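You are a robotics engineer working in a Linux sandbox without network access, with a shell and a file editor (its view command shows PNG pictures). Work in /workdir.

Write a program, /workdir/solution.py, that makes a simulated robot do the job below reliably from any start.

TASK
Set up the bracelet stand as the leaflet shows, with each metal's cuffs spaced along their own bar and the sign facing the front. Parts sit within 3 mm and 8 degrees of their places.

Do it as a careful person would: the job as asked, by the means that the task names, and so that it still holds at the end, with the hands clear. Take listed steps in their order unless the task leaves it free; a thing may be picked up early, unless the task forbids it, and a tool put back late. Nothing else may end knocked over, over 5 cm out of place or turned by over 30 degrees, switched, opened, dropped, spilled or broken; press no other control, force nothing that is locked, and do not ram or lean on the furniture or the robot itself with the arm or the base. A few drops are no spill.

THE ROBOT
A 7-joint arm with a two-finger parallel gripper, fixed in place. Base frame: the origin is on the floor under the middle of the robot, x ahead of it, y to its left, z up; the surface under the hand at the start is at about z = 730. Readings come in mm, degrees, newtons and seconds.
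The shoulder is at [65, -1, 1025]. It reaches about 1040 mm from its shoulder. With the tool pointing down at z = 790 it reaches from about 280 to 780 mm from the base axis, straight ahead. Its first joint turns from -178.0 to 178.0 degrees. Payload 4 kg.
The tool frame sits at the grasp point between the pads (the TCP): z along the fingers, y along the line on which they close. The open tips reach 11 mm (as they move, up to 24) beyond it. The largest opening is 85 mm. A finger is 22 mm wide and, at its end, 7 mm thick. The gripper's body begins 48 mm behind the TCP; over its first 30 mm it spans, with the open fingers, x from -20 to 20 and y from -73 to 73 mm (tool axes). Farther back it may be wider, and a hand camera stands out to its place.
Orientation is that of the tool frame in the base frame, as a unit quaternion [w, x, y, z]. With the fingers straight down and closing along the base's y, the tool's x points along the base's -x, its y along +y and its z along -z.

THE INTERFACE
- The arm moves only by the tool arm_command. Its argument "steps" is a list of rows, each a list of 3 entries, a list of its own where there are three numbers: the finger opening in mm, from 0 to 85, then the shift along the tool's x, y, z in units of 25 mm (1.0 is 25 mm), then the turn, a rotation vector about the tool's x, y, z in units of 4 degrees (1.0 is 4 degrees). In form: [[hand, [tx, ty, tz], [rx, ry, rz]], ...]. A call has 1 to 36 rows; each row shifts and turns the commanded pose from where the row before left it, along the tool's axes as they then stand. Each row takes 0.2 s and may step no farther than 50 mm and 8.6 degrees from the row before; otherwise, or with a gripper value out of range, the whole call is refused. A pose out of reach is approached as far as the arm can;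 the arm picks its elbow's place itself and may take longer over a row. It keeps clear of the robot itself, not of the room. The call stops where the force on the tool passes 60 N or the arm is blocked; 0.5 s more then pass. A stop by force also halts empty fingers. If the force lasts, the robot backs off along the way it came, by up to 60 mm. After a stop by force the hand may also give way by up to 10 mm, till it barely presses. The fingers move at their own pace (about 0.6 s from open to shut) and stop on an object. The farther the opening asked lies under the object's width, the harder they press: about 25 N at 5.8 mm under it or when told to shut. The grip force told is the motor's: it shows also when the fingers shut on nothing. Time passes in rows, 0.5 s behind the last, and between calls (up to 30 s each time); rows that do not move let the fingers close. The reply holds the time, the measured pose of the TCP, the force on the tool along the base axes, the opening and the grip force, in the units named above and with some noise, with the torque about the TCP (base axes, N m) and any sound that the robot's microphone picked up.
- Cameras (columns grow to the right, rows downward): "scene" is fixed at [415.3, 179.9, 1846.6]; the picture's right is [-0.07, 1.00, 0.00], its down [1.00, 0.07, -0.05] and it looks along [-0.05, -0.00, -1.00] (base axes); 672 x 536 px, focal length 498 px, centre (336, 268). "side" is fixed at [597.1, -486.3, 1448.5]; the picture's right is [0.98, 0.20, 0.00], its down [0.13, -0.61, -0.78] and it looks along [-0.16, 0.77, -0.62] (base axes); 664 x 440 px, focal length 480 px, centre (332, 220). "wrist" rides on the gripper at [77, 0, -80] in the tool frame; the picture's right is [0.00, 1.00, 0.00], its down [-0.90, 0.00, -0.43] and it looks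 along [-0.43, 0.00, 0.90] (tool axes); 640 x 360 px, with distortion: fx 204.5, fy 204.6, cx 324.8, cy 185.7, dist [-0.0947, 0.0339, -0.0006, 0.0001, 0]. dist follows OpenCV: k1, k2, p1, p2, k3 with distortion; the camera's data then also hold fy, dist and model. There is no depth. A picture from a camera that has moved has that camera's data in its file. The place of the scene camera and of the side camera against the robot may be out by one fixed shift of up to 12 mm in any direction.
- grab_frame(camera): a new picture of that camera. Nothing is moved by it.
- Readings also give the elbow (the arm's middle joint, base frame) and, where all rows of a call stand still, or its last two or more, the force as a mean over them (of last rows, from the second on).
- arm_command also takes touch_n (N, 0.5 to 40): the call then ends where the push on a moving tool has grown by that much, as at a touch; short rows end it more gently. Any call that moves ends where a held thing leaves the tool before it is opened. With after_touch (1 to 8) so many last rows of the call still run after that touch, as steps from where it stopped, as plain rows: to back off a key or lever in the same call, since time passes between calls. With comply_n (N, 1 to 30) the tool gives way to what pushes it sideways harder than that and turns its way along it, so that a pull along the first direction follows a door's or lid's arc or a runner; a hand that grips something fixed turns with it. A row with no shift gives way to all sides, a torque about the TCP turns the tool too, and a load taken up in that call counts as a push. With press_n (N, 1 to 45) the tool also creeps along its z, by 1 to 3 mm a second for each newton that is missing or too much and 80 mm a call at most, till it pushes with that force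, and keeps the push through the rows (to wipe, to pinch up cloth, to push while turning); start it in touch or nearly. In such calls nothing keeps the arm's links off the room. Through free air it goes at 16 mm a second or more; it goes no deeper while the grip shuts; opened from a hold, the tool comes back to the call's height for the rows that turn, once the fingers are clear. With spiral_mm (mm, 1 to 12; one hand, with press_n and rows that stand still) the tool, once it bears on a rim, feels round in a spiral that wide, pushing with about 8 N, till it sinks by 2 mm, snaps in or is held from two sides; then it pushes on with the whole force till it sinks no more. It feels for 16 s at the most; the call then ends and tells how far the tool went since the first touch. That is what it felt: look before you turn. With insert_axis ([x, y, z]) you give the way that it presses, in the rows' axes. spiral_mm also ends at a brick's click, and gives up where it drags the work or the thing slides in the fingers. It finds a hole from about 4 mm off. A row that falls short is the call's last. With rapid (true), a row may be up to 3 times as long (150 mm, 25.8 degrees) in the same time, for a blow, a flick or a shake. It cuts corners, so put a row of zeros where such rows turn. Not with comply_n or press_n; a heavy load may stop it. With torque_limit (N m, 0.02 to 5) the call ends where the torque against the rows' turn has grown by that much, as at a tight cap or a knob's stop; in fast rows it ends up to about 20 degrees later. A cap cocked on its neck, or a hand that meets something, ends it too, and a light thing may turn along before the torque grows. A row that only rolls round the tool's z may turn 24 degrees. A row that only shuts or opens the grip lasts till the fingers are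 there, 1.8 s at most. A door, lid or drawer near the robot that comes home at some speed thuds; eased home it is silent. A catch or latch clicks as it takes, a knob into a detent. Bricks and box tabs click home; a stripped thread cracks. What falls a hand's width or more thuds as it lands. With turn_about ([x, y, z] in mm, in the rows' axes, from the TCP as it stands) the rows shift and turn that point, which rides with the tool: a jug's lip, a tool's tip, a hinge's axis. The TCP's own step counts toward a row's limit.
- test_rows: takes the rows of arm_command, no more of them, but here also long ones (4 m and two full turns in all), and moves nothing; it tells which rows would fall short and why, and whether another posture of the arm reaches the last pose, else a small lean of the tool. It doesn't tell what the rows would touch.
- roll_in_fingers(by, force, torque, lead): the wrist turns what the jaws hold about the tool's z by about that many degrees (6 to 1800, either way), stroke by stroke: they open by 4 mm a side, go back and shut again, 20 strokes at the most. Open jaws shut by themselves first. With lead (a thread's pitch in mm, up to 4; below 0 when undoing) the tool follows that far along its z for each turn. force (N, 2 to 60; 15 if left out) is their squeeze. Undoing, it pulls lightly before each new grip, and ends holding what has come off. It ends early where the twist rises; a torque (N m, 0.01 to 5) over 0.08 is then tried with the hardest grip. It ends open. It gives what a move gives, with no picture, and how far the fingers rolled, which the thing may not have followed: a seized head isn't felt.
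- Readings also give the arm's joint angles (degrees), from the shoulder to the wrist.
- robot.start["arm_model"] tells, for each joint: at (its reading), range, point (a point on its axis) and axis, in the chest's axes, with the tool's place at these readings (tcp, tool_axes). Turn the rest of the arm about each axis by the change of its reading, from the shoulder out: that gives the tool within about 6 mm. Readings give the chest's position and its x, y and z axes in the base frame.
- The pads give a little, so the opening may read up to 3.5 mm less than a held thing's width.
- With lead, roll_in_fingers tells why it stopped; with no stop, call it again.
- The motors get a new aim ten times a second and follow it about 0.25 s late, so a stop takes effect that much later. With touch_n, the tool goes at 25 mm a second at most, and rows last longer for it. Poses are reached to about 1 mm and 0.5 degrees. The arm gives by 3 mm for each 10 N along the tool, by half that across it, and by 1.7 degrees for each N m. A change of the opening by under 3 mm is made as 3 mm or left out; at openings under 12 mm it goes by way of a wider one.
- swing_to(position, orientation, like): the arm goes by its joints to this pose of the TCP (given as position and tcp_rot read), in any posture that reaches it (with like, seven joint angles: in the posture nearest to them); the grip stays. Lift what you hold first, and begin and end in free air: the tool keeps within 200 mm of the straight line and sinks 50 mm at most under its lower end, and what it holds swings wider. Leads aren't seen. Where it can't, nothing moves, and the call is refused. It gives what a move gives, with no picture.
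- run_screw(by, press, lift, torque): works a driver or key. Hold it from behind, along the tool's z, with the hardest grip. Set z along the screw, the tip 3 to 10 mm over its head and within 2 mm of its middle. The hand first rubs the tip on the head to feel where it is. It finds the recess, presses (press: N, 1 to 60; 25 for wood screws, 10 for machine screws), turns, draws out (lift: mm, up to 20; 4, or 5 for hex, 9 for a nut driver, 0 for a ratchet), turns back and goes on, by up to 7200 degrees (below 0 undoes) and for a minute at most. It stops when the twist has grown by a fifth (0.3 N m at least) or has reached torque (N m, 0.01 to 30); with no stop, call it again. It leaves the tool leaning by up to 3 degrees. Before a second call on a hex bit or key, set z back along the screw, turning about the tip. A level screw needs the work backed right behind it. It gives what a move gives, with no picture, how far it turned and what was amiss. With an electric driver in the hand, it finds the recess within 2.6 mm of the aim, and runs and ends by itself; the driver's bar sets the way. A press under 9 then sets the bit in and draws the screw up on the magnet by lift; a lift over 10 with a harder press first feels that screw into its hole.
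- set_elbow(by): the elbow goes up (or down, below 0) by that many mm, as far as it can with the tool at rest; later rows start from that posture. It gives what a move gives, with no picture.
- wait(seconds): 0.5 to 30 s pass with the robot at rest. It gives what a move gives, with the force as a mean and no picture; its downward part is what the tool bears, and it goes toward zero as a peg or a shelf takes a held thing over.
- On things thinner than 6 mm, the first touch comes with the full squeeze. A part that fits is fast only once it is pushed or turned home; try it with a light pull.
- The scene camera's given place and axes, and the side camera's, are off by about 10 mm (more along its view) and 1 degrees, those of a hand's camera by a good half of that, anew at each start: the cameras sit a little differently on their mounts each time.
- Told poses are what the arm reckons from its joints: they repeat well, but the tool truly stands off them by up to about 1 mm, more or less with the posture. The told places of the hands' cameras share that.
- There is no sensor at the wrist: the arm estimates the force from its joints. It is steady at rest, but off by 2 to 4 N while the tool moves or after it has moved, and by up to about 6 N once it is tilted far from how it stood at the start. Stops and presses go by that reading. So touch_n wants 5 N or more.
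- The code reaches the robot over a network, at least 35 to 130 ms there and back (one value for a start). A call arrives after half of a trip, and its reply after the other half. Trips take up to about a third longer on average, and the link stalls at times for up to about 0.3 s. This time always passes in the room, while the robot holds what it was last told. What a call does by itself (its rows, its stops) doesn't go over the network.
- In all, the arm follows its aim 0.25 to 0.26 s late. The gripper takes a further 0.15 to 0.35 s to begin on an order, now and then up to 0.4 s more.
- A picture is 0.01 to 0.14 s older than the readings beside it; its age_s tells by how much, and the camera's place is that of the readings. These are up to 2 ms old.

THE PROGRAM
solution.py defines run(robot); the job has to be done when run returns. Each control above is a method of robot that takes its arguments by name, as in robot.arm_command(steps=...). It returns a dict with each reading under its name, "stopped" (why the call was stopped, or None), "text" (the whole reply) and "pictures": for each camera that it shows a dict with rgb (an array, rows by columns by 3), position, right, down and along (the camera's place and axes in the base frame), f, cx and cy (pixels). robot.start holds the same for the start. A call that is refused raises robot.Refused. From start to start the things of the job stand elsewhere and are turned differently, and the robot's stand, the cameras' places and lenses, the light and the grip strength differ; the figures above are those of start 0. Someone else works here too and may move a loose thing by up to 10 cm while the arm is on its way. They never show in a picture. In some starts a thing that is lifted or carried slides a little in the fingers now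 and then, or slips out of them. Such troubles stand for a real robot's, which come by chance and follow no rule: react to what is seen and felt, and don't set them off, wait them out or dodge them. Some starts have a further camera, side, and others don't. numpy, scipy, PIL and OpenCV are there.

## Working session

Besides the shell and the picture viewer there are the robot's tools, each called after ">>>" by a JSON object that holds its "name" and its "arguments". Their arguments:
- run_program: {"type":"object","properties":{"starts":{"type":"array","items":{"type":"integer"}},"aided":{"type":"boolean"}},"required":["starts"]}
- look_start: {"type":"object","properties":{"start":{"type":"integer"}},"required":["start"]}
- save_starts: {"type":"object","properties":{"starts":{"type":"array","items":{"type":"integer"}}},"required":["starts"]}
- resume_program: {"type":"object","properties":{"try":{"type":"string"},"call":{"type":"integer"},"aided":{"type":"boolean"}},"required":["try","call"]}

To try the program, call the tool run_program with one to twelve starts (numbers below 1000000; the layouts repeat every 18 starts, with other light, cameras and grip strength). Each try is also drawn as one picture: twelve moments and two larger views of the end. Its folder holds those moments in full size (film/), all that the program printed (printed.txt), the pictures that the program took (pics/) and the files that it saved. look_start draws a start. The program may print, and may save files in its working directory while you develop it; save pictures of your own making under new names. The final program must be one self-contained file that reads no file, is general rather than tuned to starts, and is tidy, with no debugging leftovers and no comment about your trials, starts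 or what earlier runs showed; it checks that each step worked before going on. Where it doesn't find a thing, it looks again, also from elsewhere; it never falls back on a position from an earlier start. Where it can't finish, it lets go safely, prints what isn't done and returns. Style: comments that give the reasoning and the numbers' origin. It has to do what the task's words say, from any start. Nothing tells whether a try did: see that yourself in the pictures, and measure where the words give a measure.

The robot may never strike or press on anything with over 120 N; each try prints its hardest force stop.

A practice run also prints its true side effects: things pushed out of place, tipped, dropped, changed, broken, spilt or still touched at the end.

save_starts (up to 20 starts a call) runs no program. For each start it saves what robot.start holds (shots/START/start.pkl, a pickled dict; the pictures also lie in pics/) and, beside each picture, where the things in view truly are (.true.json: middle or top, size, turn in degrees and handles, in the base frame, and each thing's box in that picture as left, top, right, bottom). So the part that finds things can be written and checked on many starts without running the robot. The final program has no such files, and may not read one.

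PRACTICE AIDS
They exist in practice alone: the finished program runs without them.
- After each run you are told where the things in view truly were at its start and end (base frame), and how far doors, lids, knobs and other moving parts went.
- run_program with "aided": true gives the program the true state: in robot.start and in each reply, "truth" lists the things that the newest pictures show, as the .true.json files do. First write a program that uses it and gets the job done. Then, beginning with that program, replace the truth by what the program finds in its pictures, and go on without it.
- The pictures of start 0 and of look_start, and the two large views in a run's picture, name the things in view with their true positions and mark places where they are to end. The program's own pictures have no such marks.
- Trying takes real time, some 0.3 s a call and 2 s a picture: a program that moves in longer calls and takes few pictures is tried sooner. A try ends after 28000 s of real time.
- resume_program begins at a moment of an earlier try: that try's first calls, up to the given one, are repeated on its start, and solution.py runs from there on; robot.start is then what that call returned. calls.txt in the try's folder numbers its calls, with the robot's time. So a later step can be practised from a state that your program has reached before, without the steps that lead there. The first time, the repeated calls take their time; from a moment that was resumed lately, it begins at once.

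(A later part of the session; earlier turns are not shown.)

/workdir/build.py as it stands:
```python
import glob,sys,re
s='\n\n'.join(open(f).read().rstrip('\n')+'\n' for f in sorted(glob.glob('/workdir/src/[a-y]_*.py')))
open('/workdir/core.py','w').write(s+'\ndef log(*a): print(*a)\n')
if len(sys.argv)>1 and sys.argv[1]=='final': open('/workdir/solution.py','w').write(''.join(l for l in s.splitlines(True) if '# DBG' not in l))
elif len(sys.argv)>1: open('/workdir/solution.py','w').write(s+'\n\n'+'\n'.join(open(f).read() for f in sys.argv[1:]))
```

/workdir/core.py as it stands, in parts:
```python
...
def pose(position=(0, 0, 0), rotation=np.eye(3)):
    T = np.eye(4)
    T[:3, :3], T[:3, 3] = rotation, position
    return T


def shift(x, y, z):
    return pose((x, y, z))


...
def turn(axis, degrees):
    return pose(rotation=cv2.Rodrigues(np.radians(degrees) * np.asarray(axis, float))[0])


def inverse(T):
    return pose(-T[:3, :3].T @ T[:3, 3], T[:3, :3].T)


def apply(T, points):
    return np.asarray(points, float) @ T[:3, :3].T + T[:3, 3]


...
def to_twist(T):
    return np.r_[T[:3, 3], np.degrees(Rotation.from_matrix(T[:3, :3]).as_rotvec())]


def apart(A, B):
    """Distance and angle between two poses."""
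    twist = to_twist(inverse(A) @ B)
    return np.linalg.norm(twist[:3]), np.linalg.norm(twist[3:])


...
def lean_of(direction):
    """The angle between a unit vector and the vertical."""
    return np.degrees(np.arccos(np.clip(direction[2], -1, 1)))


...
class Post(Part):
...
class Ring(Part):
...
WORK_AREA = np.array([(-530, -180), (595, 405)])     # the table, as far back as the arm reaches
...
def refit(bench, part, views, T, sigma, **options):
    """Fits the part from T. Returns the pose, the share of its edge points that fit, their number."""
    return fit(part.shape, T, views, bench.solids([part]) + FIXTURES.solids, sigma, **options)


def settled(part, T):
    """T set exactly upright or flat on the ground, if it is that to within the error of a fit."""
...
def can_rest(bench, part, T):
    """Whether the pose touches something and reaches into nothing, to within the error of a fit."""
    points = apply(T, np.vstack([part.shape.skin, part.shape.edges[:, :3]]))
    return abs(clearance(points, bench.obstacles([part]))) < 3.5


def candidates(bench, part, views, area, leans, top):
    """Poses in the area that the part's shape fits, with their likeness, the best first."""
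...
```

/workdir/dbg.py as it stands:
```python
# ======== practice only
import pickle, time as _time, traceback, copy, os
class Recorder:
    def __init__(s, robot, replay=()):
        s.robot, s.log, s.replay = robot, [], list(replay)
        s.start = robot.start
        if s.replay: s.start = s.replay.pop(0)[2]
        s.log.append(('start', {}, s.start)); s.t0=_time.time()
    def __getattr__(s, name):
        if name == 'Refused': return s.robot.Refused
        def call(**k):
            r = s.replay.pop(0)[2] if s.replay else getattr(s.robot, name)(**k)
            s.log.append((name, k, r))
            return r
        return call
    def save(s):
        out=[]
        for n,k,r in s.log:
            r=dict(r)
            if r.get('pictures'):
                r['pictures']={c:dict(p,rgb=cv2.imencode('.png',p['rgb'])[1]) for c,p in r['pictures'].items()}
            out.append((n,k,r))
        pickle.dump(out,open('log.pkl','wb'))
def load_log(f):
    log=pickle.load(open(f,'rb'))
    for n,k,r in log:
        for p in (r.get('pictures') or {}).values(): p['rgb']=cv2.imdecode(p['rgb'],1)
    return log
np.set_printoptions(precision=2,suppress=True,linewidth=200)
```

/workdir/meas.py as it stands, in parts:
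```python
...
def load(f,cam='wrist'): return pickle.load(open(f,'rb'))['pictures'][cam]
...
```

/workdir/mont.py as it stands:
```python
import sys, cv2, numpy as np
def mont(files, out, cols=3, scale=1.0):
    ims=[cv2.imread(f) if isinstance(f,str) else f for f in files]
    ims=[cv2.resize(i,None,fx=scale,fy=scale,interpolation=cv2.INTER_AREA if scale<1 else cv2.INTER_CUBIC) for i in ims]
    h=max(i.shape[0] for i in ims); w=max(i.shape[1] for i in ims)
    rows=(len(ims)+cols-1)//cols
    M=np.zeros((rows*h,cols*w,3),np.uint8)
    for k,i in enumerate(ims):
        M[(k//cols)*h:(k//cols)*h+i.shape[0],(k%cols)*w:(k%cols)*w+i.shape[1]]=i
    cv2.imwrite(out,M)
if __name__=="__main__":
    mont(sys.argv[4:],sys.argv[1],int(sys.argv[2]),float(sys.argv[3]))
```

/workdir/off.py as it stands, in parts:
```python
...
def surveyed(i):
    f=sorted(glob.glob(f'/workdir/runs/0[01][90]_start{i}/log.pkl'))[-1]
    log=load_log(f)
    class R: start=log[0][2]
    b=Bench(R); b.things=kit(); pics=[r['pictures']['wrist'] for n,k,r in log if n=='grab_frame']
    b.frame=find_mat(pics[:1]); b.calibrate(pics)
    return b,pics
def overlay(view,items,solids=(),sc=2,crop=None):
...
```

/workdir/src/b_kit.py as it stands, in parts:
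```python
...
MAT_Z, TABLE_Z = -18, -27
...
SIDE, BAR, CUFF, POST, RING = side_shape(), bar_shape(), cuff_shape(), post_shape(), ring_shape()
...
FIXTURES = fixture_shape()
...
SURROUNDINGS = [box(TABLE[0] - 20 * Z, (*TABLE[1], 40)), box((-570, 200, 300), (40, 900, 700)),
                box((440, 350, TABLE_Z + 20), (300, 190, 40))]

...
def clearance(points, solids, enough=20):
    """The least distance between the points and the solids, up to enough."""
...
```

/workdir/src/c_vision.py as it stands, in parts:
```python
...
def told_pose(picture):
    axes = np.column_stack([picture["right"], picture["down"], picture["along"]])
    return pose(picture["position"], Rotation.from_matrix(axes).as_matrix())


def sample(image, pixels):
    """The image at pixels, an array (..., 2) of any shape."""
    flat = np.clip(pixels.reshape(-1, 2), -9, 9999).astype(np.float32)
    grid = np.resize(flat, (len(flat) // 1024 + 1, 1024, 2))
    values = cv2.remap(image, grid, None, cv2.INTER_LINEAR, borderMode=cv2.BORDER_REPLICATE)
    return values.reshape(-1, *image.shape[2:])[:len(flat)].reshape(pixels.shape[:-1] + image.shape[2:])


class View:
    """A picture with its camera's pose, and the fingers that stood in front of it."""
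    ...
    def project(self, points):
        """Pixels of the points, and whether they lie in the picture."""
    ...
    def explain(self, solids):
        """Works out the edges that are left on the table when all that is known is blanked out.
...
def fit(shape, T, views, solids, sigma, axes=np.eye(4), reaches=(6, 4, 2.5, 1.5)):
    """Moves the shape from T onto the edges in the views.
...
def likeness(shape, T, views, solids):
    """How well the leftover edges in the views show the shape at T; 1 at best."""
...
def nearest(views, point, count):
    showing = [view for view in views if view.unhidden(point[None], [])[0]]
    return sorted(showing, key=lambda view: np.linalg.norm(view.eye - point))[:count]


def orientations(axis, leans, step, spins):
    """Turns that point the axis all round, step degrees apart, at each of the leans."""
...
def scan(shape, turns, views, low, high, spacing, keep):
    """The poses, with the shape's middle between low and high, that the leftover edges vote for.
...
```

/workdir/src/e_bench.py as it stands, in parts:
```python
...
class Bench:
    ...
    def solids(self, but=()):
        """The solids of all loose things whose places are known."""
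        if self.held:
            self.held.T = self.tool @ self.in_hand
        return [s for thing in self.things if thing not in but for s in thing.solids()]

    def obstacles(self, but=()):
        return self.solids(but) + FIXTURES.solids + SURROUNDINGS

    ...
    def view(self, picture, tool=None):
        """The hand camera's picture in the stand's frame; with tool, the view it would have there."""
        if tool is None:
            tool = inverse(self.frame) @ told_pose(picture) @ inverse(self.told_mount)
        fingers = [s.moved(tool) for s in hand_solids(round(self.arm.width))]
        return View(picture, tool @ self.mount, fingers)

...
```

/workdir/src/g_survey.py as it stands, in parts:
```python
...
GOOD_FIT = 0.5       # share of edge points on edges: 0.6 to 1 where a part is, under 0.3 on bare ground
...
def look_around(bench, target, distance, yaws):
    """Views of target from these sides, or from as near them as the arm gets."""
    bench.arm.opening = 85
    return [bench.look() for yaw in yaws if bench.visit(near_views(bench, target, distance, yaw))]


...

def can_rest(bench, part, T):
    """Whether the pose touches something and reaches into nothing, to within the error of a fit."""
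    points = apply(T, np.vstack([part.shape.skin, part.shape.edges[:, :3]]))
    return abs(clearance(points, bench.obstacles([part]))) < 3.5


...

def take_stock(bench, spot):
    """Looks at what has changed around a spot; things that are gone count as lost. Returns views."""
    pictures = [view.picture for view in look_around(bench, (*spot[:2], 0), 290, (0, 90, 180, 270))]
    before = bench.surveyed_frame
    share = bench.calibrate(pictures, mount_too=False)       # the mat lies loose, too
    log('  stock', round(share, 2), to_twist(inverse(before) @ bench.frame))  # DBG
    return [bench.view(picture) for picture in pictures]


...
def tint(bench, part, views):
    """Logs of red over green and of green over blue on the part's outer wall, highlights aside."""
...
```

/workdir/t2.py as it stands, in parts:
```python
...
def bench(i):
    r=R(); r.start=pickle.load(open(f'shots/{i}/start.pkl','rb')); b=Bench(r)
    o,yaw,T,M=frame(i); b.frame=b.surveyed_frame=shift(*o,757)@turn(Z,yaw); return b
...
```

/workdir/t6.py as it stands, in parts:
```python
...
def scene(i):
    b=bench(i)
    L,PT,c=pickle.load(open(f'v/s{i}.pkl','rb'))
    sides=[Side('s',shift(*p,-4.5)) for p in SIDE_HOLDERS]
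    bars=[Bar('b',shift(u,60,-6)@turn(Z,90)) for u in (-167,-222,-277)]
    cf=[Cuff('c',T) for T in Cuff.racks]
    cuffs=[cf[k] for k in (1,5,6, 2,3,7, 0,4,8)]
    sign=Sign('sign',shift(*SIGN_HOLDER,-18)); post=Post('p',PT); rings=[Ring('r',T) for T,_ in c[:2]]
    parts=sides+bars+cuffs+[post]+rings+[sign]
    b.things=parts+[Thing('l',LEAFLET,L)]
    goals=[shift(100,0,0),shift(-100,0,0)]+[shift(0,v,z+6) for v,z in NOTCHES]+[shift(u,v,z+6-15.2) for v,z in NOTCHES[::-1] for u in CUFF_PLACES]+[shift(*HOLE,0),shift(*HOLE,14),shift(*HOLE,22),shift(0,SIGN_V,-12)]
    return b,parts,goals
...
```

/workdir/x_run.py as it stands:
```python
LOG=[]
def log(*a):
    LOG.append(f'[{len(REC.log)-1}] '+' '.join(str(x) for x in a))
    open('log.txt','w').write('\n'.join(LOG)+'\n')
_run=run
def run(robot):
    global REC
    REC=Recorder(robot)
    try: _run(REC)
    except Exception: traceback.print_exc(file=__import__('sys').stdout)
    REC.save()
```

View /workdir/v/s8.png

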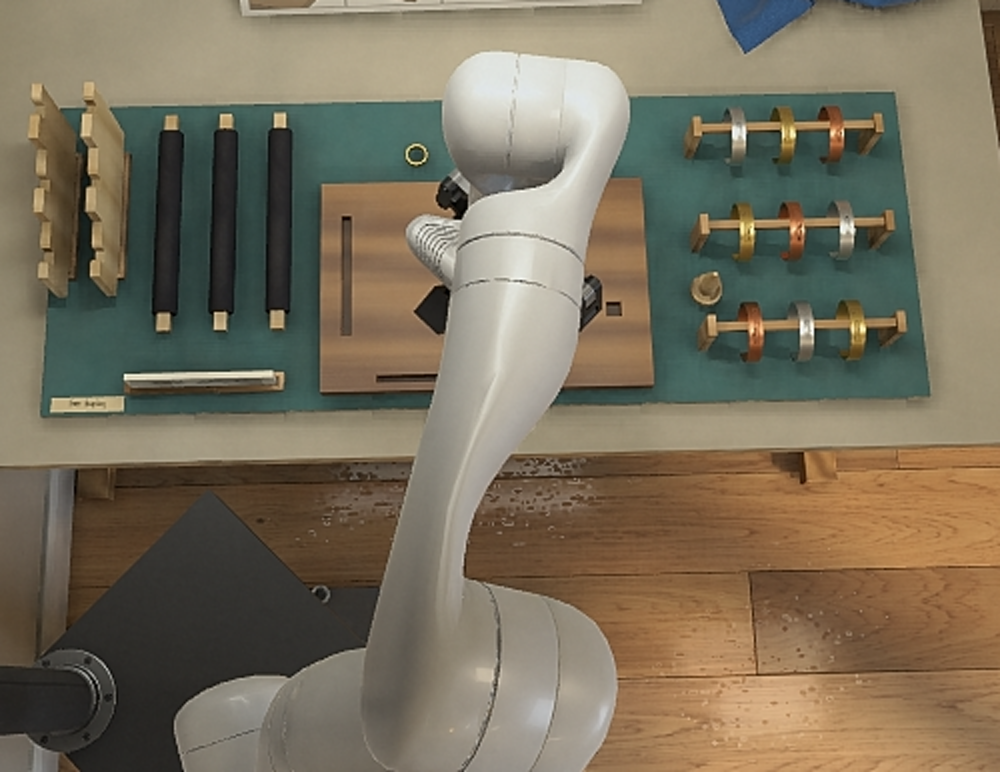

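```bash
cd /workdir && cat > /tmp/q.py <<'EOF'
import sys; sys.path.insert(0,'/workdir')
from off import *
b,pics=surveyed(8); views=[b.view(p) for p in pics]
T=shift(261,332,-23)
v=nearest(views,T[:3,3],2)
ims=[overlay(x,[],sc=3,crop=(T[:3,3],60)) for x in v]
a=cv2.imread('/workdir/shots/8/pics/000_scene.png'); ims.append(cv2.resize(a[60:180,380:560],None,fx=3,fy=3,interpolation=cv2.INTER_CUBIC))
cv2.imwrite('v/s8.png',np.hstack(ims))
EOF
OMP_NUM_THREADS=1 python3 /tmp/q.py; python3 -c "
import json; [print(t) for t in json.load(open('/workdir/shots/8/pics/000_scene.true.json'))]" | cut -c1-220 | tail -8
```

```text
time_s
thingsTraceback (most recent call last):
  File "/tmp/q.py", line 3, in <module>
    b,pics=surveyed(8); views=[b.view(p) for p in pics]
           ~~~~~~~~^^^
  File "/workdir/off.py", line 15, in surveyed
    b.frame=find_mat(pics[:1]); b.calibrate(pics)
                                ~~~~~~~~~~~^^^^^^
  File "/workdir/core.py", line 877, in calibrate
    view = self.view(picture)
  File "/workdir/core.py", line 842, in view
    tool = inverse(self.frame) @ told_pose(picture) @ inverse(self.told_mount)
           ~~~~~~~^^^^^^^^^^^^
  File "/workdir/core.py", line 48, in inverse
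    return pose(-T[:3, :3].T @ T[:3, 3], T[:3, :3].T)
                 ~^^^^^^^^
TypeError: 'NoneType' object is not subscriptable
```

View /workdir/v/s8.png

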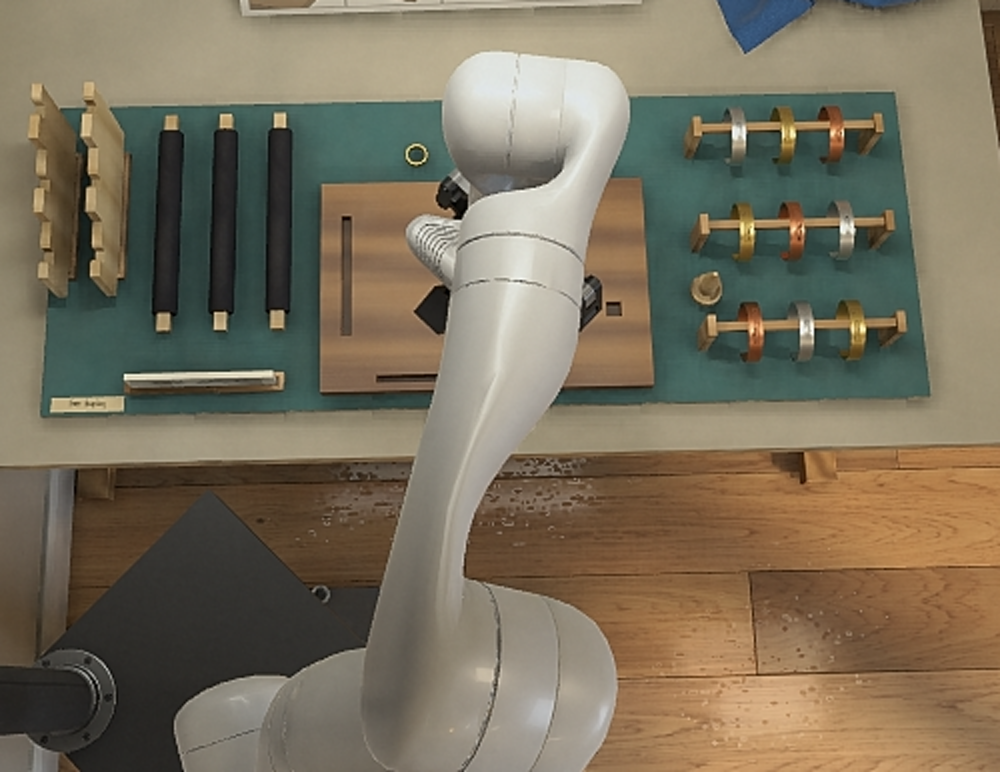

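```bash
cd /workdir && sed -i 's/b.frame=find_mat(pics\[:1\])/b.frame=b.surveyed_frame=find_mat(pics[:1])/' off.py && OMP_NUM_THREADS=1 python3 /tmp/q.py; python3 -c "
import json; [print(t) for t in json.load(open('/workdir/shots/8/pics/000_scene.true.json'))['things']]" | cut -c1-150 | tail -6
```

```text
{'name': 'brass cuff', 'centre': [798.0, 52.0, 776.0], 'size': [13.0, 58.0, 54.0], 'yaw': -45.0, 'tilt': 0, 'foot_top_z': [749.0, 803.0], 'box': [485,
{'name': 'aluminium cuff', 'centre': [764.0, 86.0, 776.0], 'size': [13.0, 58.0, 54.0], 'yaw': -45.0, 'tilt': 0, 'foot_top_z': [749.0, 803.0], 'box': [
{'name': 'aluminium cuff', 'centre': [762.0, -53.0, 776.0], 'size': [13.0, 58.0, 54.0], 'yaw': -45.0, 'tilt': 0, 'foot_top_z': [749.0, 803.0], 'box': 
{'name': 'aluminium cuff', 'centre': [657.0, -90.0, 776.0], 'size': [13.0, 58.0, 54.0], 'yaw': -45.0, 'tilt': 0, 'foot_top_z': [749.0, 803.0], 'box': 
{'name': 'shop sign', 'centre': [230.0, 292.0, 760.0], 'size': [140.0, 6.0, 42.0], 'yaw': -45.0, 'tilt': 0, 'foot_top_z': [739.0, 781.0], 'box': [162,
{'name': 'ring post', 'centre': [631.0, 3.0, 776.0], 'size': [29.0, 29.0, 75.0], 'yaw': 48.0, 'tilt': 0, 'foot_top_z': [739.0, 814.0], 'box': [445, 28
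```

View /workdir/v/s8.png

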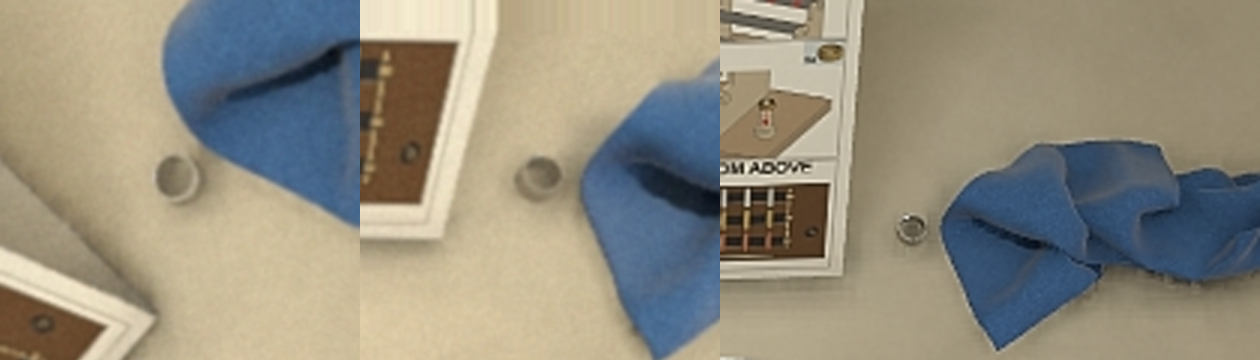

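```bash
cd /workdir && cat > /tmp/q.py <<'EOF'
import sys; sys.path.insert(0,'/workdir')
from t2 import *
u,v=np.meshgrid(np.arange(-600,620,2.),np.arange(620,-200,-2.)); P=np.dstack([u,v,np.full_like(u,-20)])
ims=[]
for i in range(18):
    b=bench(i); p=b.robot.start['pictures']['scene']; w=View(p,inverse(b.frame)@told_pose(p))
    px,ins=w.project(P); im=(sample(w.image,px)*ins[...,None]).astype(np.uint8)[...,::-1].copy()
    cv2.rectangle(im,((290+600)//2,(620-445)//2),((590+600)//2,(620-255)//2),(0,0,255),1)
    ims.append(im[40:260,380:])
cv2.imwrite('v/s8.png',np.vstack([np.hstack(ims[k:k+6]) for k in (0,6,12)]))
EOF
OMP_NUM_THREADS=1 python3 /tmp/q.py
```

```text
(no output)
```

View /workdir/v/s8.png

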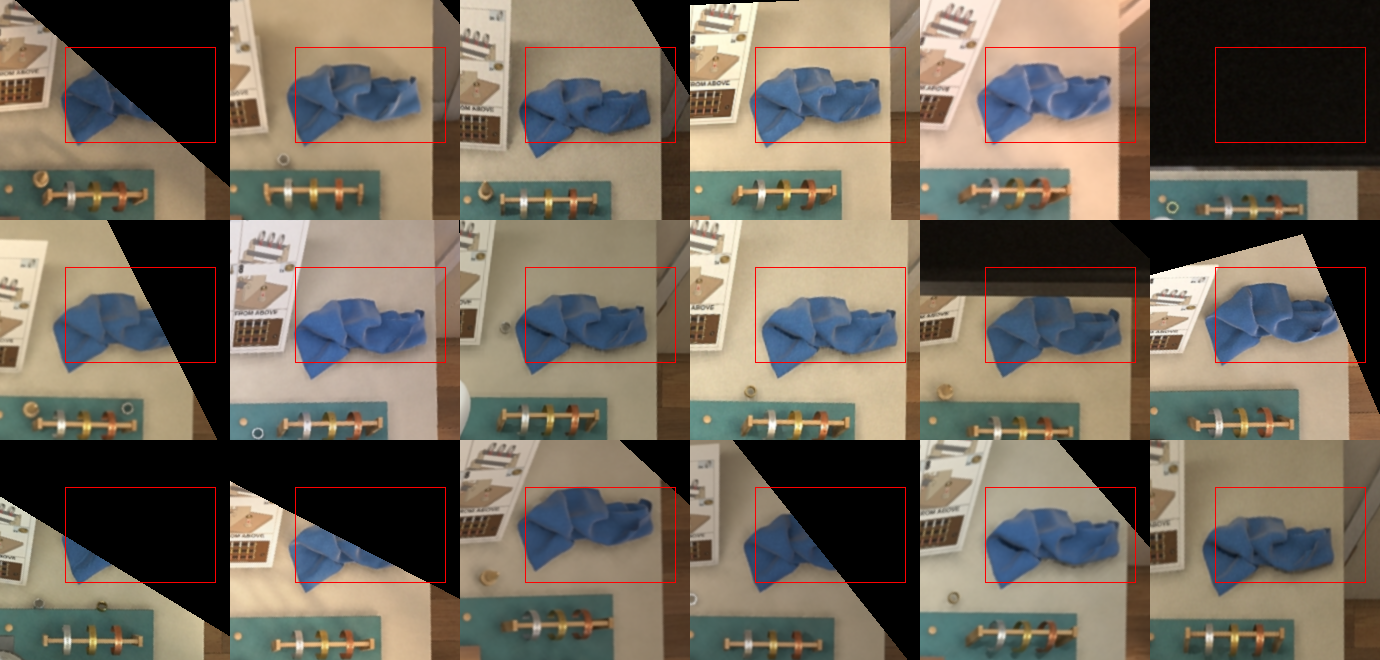

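```bash
cd /workdir && python3 -c "
import cv2,glob,json,numpy as np
ims=[]
for i in (5,10):
    for c in ('scene','side','wrist'):
        f=glob.glob(f'shots/{i}/pics/*_{c}.png')
        if f and c!='wrist':
            a=cv2.imread(f[0]); ims.append(cv2.resize(a,(int(a.shape[1]*330/a.shape[0]),330))); print(i,c,json.load(open(f[0][:-3]+'json'))['position'])
cv2.imwrite('v/s8.png',np.hstack(ims))"
```

```text
5 scene [528.2, -17.0, 2199.9]
5 side [171.6, -750.2, 1670.7]
10 scene [484.4, -5.8, 2195.6]
10 side [165.5, -749.7, 1554.7]
```

View /workdir/v/s8.png

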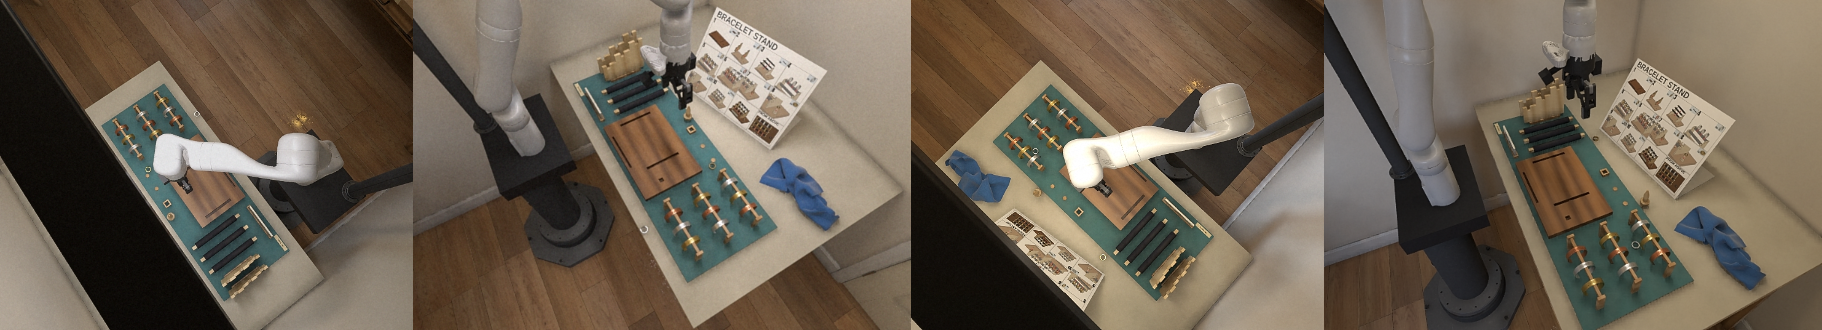

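```bash
cd /workdir && sed -i 's/box((440, 350, TABLE_Z + 20), (300, 190, 40))/box((420, 330, TABLE_Z + 20), (240, 120, 40))/' src/b_kit.py && python3 build.py dbg.py x_run.py && cat > t12.py <<'EOF'
from off import *
for i in map(int,sys.argv[1:]):
    b,pics=surveyed(i); views=[b.view(p) for p in pics]; L,PT,c=pickle.load(open(f'v/s{i}.pkl','rb'))
    b.things[-1].T=L; out=[]
    for part,top,truth in ((Post('p'),42,[PT]),(Ring('r'),12,[T for T,_ in c[:2]])):
        t=time.time()
        cs=candidates(b,part,views,WORK_AREA,part.leans[0],top)
        out.append(' '.join(('*' if min(apart(T,G)[0] for G in truth)<5 else str(T[:3,3].round().astype(int).tolist()).replace(' ',''))+f'{a:.2f}' for T,a in cs[:len(truth)+1])+f' ({time.time()-t:.0f}s)')
        part.T,part.lost=truth[0],False; b.things.append(part)
    print(i,' | '.join(out),flush=True)
EOF
export OMP_NUM_THREADS=1; (timeout 570 python3 t12.py 0 1 2 3 4 5 6 7 8 > /tmp/a 2>&1 & timeout 570 python3 t12.py 9 10 11 12 13 14 15 16 17 > /tmp/b 2>&1; wait); cat /tmp/a /tmp/b
```

```text
0 *0.50 [580,108,-30]0.05 (7s) | *0.62 [-314,-89,16]0.31 [137,-152,-16]0.23 (15s)
1 *0.41 [233,-89,-5]0.12 (7s) | *0.44 [228,-84,-2]0.19 [250,-88,11]0.15 (14s)
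2 *0.62 [253,258,-6]0.13 (7s) | *0.54 [-17,156,-3]0.22 [79,252,-15]0.19 (14s)
3 *0.61 [-201,53,10]0.10 (7s) | *0.69 *0.52 [-41,130,-4]0.30 (14s)
4 *0.43 [224,265,-4]0.14 (7s) | *0.64 *0.43 [161,214,-15]0.33 (14s)
5 *0.62 [191,135,-5]0.14 (7s) | *0.64 [202,129,-4]0.27 [-54,264,-17]0.24 (14s)
6 *0.62 [76,127,-5]0.14 (7s) | *0.66 [429,168,-8]0.43 [-338,-110,-9]0.35 (14s)
7 *0.50 [431,63,-5]0.08 (7s) | *0.61 [86,279,-18]0.28 [-50,278,-19]0.19 (14s)
8 *0.57 [-30,127,-1]0.11 (7s) | *0.65 *0.46 [7,282,-15]0.21 (15s)
9 *0.48 [510,90,-14]0.10 (7s) | [512,93,-17]0.39 [206,387,-18]0.37 [-134,14,-5]0.36 (14s)
10 *0.49 [582,185,-42]0.11 (7s) | *0.57 *0.52 [313,250,-21]0.28 (15s)
11 *0.36 [-58,164,-5]0.08 (7s) | *0.59 [125,252,-18]0.25 [312,248,-19]0.21 (16s)
12 *0.53 [220,240,8]0.09 (7s) | *0.44 [337,262,-17]0.30 [225,297,-17]0.29 (15s)
13 *0.54 [43,241,-16]0.13 (7s) | *0.68 *0.58 [353,260,-16]0.29 (15s)
14 *0.50 [-88,158,-1]0.06 (7s) | *0.68 [213,223,-21]0.31 [287,-159,-16]0.24 (15s)
15 *0.50 [581,-25,-35]0.03 (7s) | *0.68 [100,268,-14]0.25 [144,274,-15]0.24 (15s)
16 *0.42 [208,214,-14]0.05 (7s) | *0.62 [85,283,-18]0.21 [98,280,-12]0.20 (16s)
17 *0.56 [-94,175,-5]0.12 (6s) | *0.66 [69,258,-13]0.25 [59,-148,-17]0.23 (15s)
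```

```bash
cd /workdir && cat > /tmp/q.py <<'EOF'
import sys; sys.path.insert(0,'/workdir')
from off import *
for i in map(int,sys.argv[1:]):
    b,pics=surveyed(i); views=[b.view(p) for p in pics]; L,PT,c=pickle.load(open(f'v/s{i}.pkl','rb'))
    b.things[-1].T=L; b.things.append(Post('p',PT)); part=Ring('r'); shape=RING
    others=b.solids()+FIXTURES.solids[2:]
    for v in views: v.explain(others)
    cs=scan(shape,orientations(Z,part.leans[0],37,(0,)),views,(-530,-180,-24),(595,405,12),2.5,40)
    for G,_ in c[:2]:
        close=nearest(views,G[:3,3],5)
        for k,T in enumerate(cs):
            if apart(T,G)[0]<10:
                F=refit(b,part,close,T,(4,4,4,10,10,10),reaches=(3,2.5,2,1.5))[0]
                print(i,k,'scan',(T-G)[:3,3].round(),round(lean_of(T[:3,2])),round(likeness(shape,T,close,others),2),'fit',(F-G)[:3,3].round(),round(lean_of(F[:3,2])),round(likeness(shape,F,close,others),2),can_rest(b,part,settled(part,F)),'true',round(likeness(shape,G,close,others),2),len(close)); break
        else: print(i,'none',round(likeness(shape,G,close,others),2))
EOF
export OMP_NUM_THREADS=1; (python3 /tmp/q.py 0 1 2 5 > /tmp/a 2>&1 & python3 /tmp/q.py 7 9 11 12 > /tmp/b 2>&1; wait); cat /tmp/a /tmp/b
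```

```text
0 0 scan [-1. -2. -0.] 0 0.52 fit [-0.  0. -0.] 3 0.6 True true 0.61 5
0 2 scan [-1. -1. -1.] 0 0.35 fit [ 0. -1. -0.] 17 0.34 False true 0.36 4
1 0 scan [ 2.  1. -1.] 0 0.45 fit [-0.  0. -0.] 4 0.52 True true 0.51 5
1 1 scan [ 2. -1. -0.] 0 0.43 fit [ 1. -0. -1.] 10 0.42 True true 0.44 5
2 0 scan [ 0. -1.  0.] 0 0.6 fit [ 0.  1. -3.] 4 0.57 False true 0.64 5
2 1 scan [ 0. -0.  2.] 0 0.58 fit [ 0. -1.  1.] 1 0.58 True true 0.54 5
5 0 scan [ 1. -0. -0.] 0 0.64 fit [1. 0. 1.] 4 0.63 True true 0.63 5
5 3 scan [-0.  1.  2.] 35 0.34 fit [-1.  0.  0.] 39 0.36 False true 0.41 4
7 0 scan [ 2.  0. -0.] 35 0.56 fit [ 1.  1. -3.] 41 0.53 False true 0.63 5
7 1 scan [-1.  0. -0.] 0 0.6 fit [ 1. -0.  0.] 11 0.63 True true 0.62 5
9 1 scan [ 0.  1. -1.] 0 0.59 fit [-1.  1. -1.] 7 0.59 True true 0.6 5
9 0 scan [-0. -1.  1.] 35 0.51 fit [ 1. -1. -1.] 46 0.52 False true 0.5 5
11 0 scan [-2.  1.  0.] 0 0.58 fit [-0.  0. -1.] 7 0.59 True true 0.59 5
11 5 scan [ 1. -1.  1.] 0 0.35 fit [-1. -1. -1.] 6 0.32 False true 0.51 5
12 0 scan [ 4. -1. -4.] 35 0.33 fit [ 2. -1. -6.] 32 0.35 False true 0.54 5
12 3 scan [ 0.  1. -3.] 0 0.32 fit [-0. -1. -1.] 21 0.36 True true 0.43 5
```

```bash
cd /workdir && python3 - <<'EOF'
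p='/workdir/src/g_survey.py'; s=open(p).read()
a=s.index('def can_rest'); b=s.index('def take_stock')
s=s[:a]+'''def candidates(bench, part, views, low, high, leans, count):
    """Poses with the part's middle between low and high, and their likeness, the best first."""
    shape, others = part.shape, bench.solids([part]) + FIXTURES.solids[2:]   # all but mat and board
    for view in views:
        view.explain(others)
    spacing = np.clip(shape.radius / 13, 2.5, 5)
    turns = orientations(part.axis, leans, np.degrees(3 * spacing / shape.radius), part.spins)
    found = []
    for T in scan(shape, turns, views, low, high, spacing, count):
        close = nearest(views, apply(T, shape.middle), 5)
        T = max((T @ turn(part.axis, spin) for spin in part.fine_spins),
                key=lambda spun: likeness(shape, spun, close, []))
        T = refit(bench, part, close, T, (4, 4, 4, 10, 10, 10), axes=pose(shape.middle),
                  reaches=(1.6 * spacing, spacing, 2, 1.5))[0]
        # It has to touch something and reach into nothing, to within the error of such a fit.
        if -8 < clearance(apply(T, shape.edges[:, :3]), bench.obstacles([part])) < 6:
            found.append((T, likeness(shape, T, close, others)))
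    found.sort(key=lambda result: -result[1])
    middles = [apply(T, shape.middle) for T, _ in found]
    return [result for k, result in enumerate(found)
            if all(np.linalg.norm(middles[k] - better) > 20 for better in middles[:k])]


def confirm(bench, part, T, leans):
    """Looks closely from three sides. If the part is about at T, notes its pose and returns True."""
    shape, middle = part.shape, apply(T, part.shape.middle)
    part.T, part.lost = T, False                     # so that the hand keeps clear of it
    views = look_around(bench, middle, 125 + 0.7 * shape.radius, (90, 210, -30))
    part.lost = True
    for T, _ in candidates(bench, part, views, middle - 12, middle + 12, leans, 3)[:1]:
        others = bench.solids() + FIXTURES.solids[2:]
        fits = [refit(bench, part, views, T @ turn(part.axis, spin), (1, 1, 1, 8, 8, 8),
                      axes=pose(shape.middle), reaches=(3, 2, 1.5))[0] for spin in part.fine_spins]
        T = settled(part, max(fits, key=lambda spun: likeness(shape, spun, views, others)))
        share, alike = refit(bench, part, views, T, None, reaches=())[1], likeness(shape, T, views, others)
        log('  confirm', part.name, to_twist(T), round(share, 2), round(alike, 2), len(views), round(clearance(apply(T, shape.edges[:, :3]), bench.obstacles([part])), 1))  # DBG
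        if share > GOOD_FIT and alike > 0.3:
            part.T, part.lost = T, False
            part.colour = None if part.wall is None else tint(bench, part, views)
    return not part.lost


def search(bench, part, views, area, top=140):
    """Seeks the part in the views, first lying as it likely does. Tells whether it was found."""
    last = part.T
    for leans in part.leans:
        found = candidates(bench, part, views, (*area[0], TABLE_Z + 3), (*area[1], top), leans, 24)
        log('  search', part.name, leans, [(apply(T, part.shape.middle).round().tolist(), round(a, 2)) for T, a in found[:4]])  # DBG
        if any(alike > 0.2 and confirm(bench, part, T, leans) for T, alike in found[:3]):
            return True
    part.T = last
    return False


'''+s[b:]
open(p,'w').write(s)
EOF
python3 build.py dbg.py x_run.py; sed -i 's/candidates(b,part,views,WORK_AREA,part.leans\[0\],top)/candidates(b,part,views,(*WORK_AREA[0],-24),(*WORK_AREA[1],top),part.leans[0],24)/' t12.py
export OMP_NUM_THREADS=1; (timeout 570 python3 t12.py 0 1 2 3 4 5 6 7 8 > /tmp/a 2>&1 & timeout 570 python3 t12.py 9 10 11 12 13 14 15 16 17 > /tmp/b 2>&1; wait); cat /tmp/a /tmp/b
```

```text
0 *0.50 [63,182,-12]0.09 (7s) | *0.60 *0.35 [-314,-89,16]0.32 (15s)
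1 *0.41 [235,-88,-6]0.14 (7s) | *0.45 *0.42 [-325,-100,3]0.32 (14s)
2 *0.62 [-4,156,-16]0.18 (7s) | *0.58 *0.57 [-340,-111,-10]0.27 (14s)
3 *0.61 [-30,132,-17]0.17 (7s) | *0.66 *0.54 [9,165,-17]0.30 (14s)
4 *0.44 [224,266,-4]0.14 (7s) | *0.63 *0.43 [172,-155,-23]0.35 (15s)
5 *0.62 [191,140,-14]0.18 (7s) | *0.63 [-24,171,-12]0.40 *0.31 (14s)
6 *0.64 [81,127,-16]0.15 (7s) | *0.63 [429,168,-8]0.43 [-338,-110,-9]0.34 (15s)
7 *0.50 [434,63,-16]0.15 (7s) | *0.63 *0.56 [-130,219,-21]0.42 (16s)
8 *0.58 [-27,129,-15]0.18 (7s) | *0.62 *0.53 [30,283,-14]0.23 (14s)
9 *0.49 [518,92,-18]0.18 (7s) | *0.52 *0.51 [-124,231,-20]0.47 (16s)
10 *0.50 [578,185,-41]0.16 (6s) | *0.57 *0.57 [313,250,-21]0.28 (14s)
11 *0.39 [-57,169,-15]0.14 (6s) | *0.59 [-341,-113,-15]0.36 *0.31 (15s)
12 *0.54 [220,240,7]0.09 (7s) | *0.44 [-72,-176,-24]0.32 *0.32 (15s)
13 *0.54 [-96,180,-12]0.17 (7s) | *0.68 *0.54 [80,170,-19]0.34 (15s)
14 *0.50 [-84,159,-13]0.17 (7s) | *0.67 [221,222,-25]0.41 *0.35 (15s)
15 *0.50 [-59,142,-11]0.12 (7s) | *0.63 *0.47 [-22,-175,-20]0.25 (15s)
16 *0.42 [-132,190,-14]0.16 (7s) | *0.62 *0.60 [7,272,-16]0.20 (16s)
17 *0.57 [-91,182,-15]0.20 (7s) | *0.67 *0.36 [156,137,-20]0.33 (14s)
```

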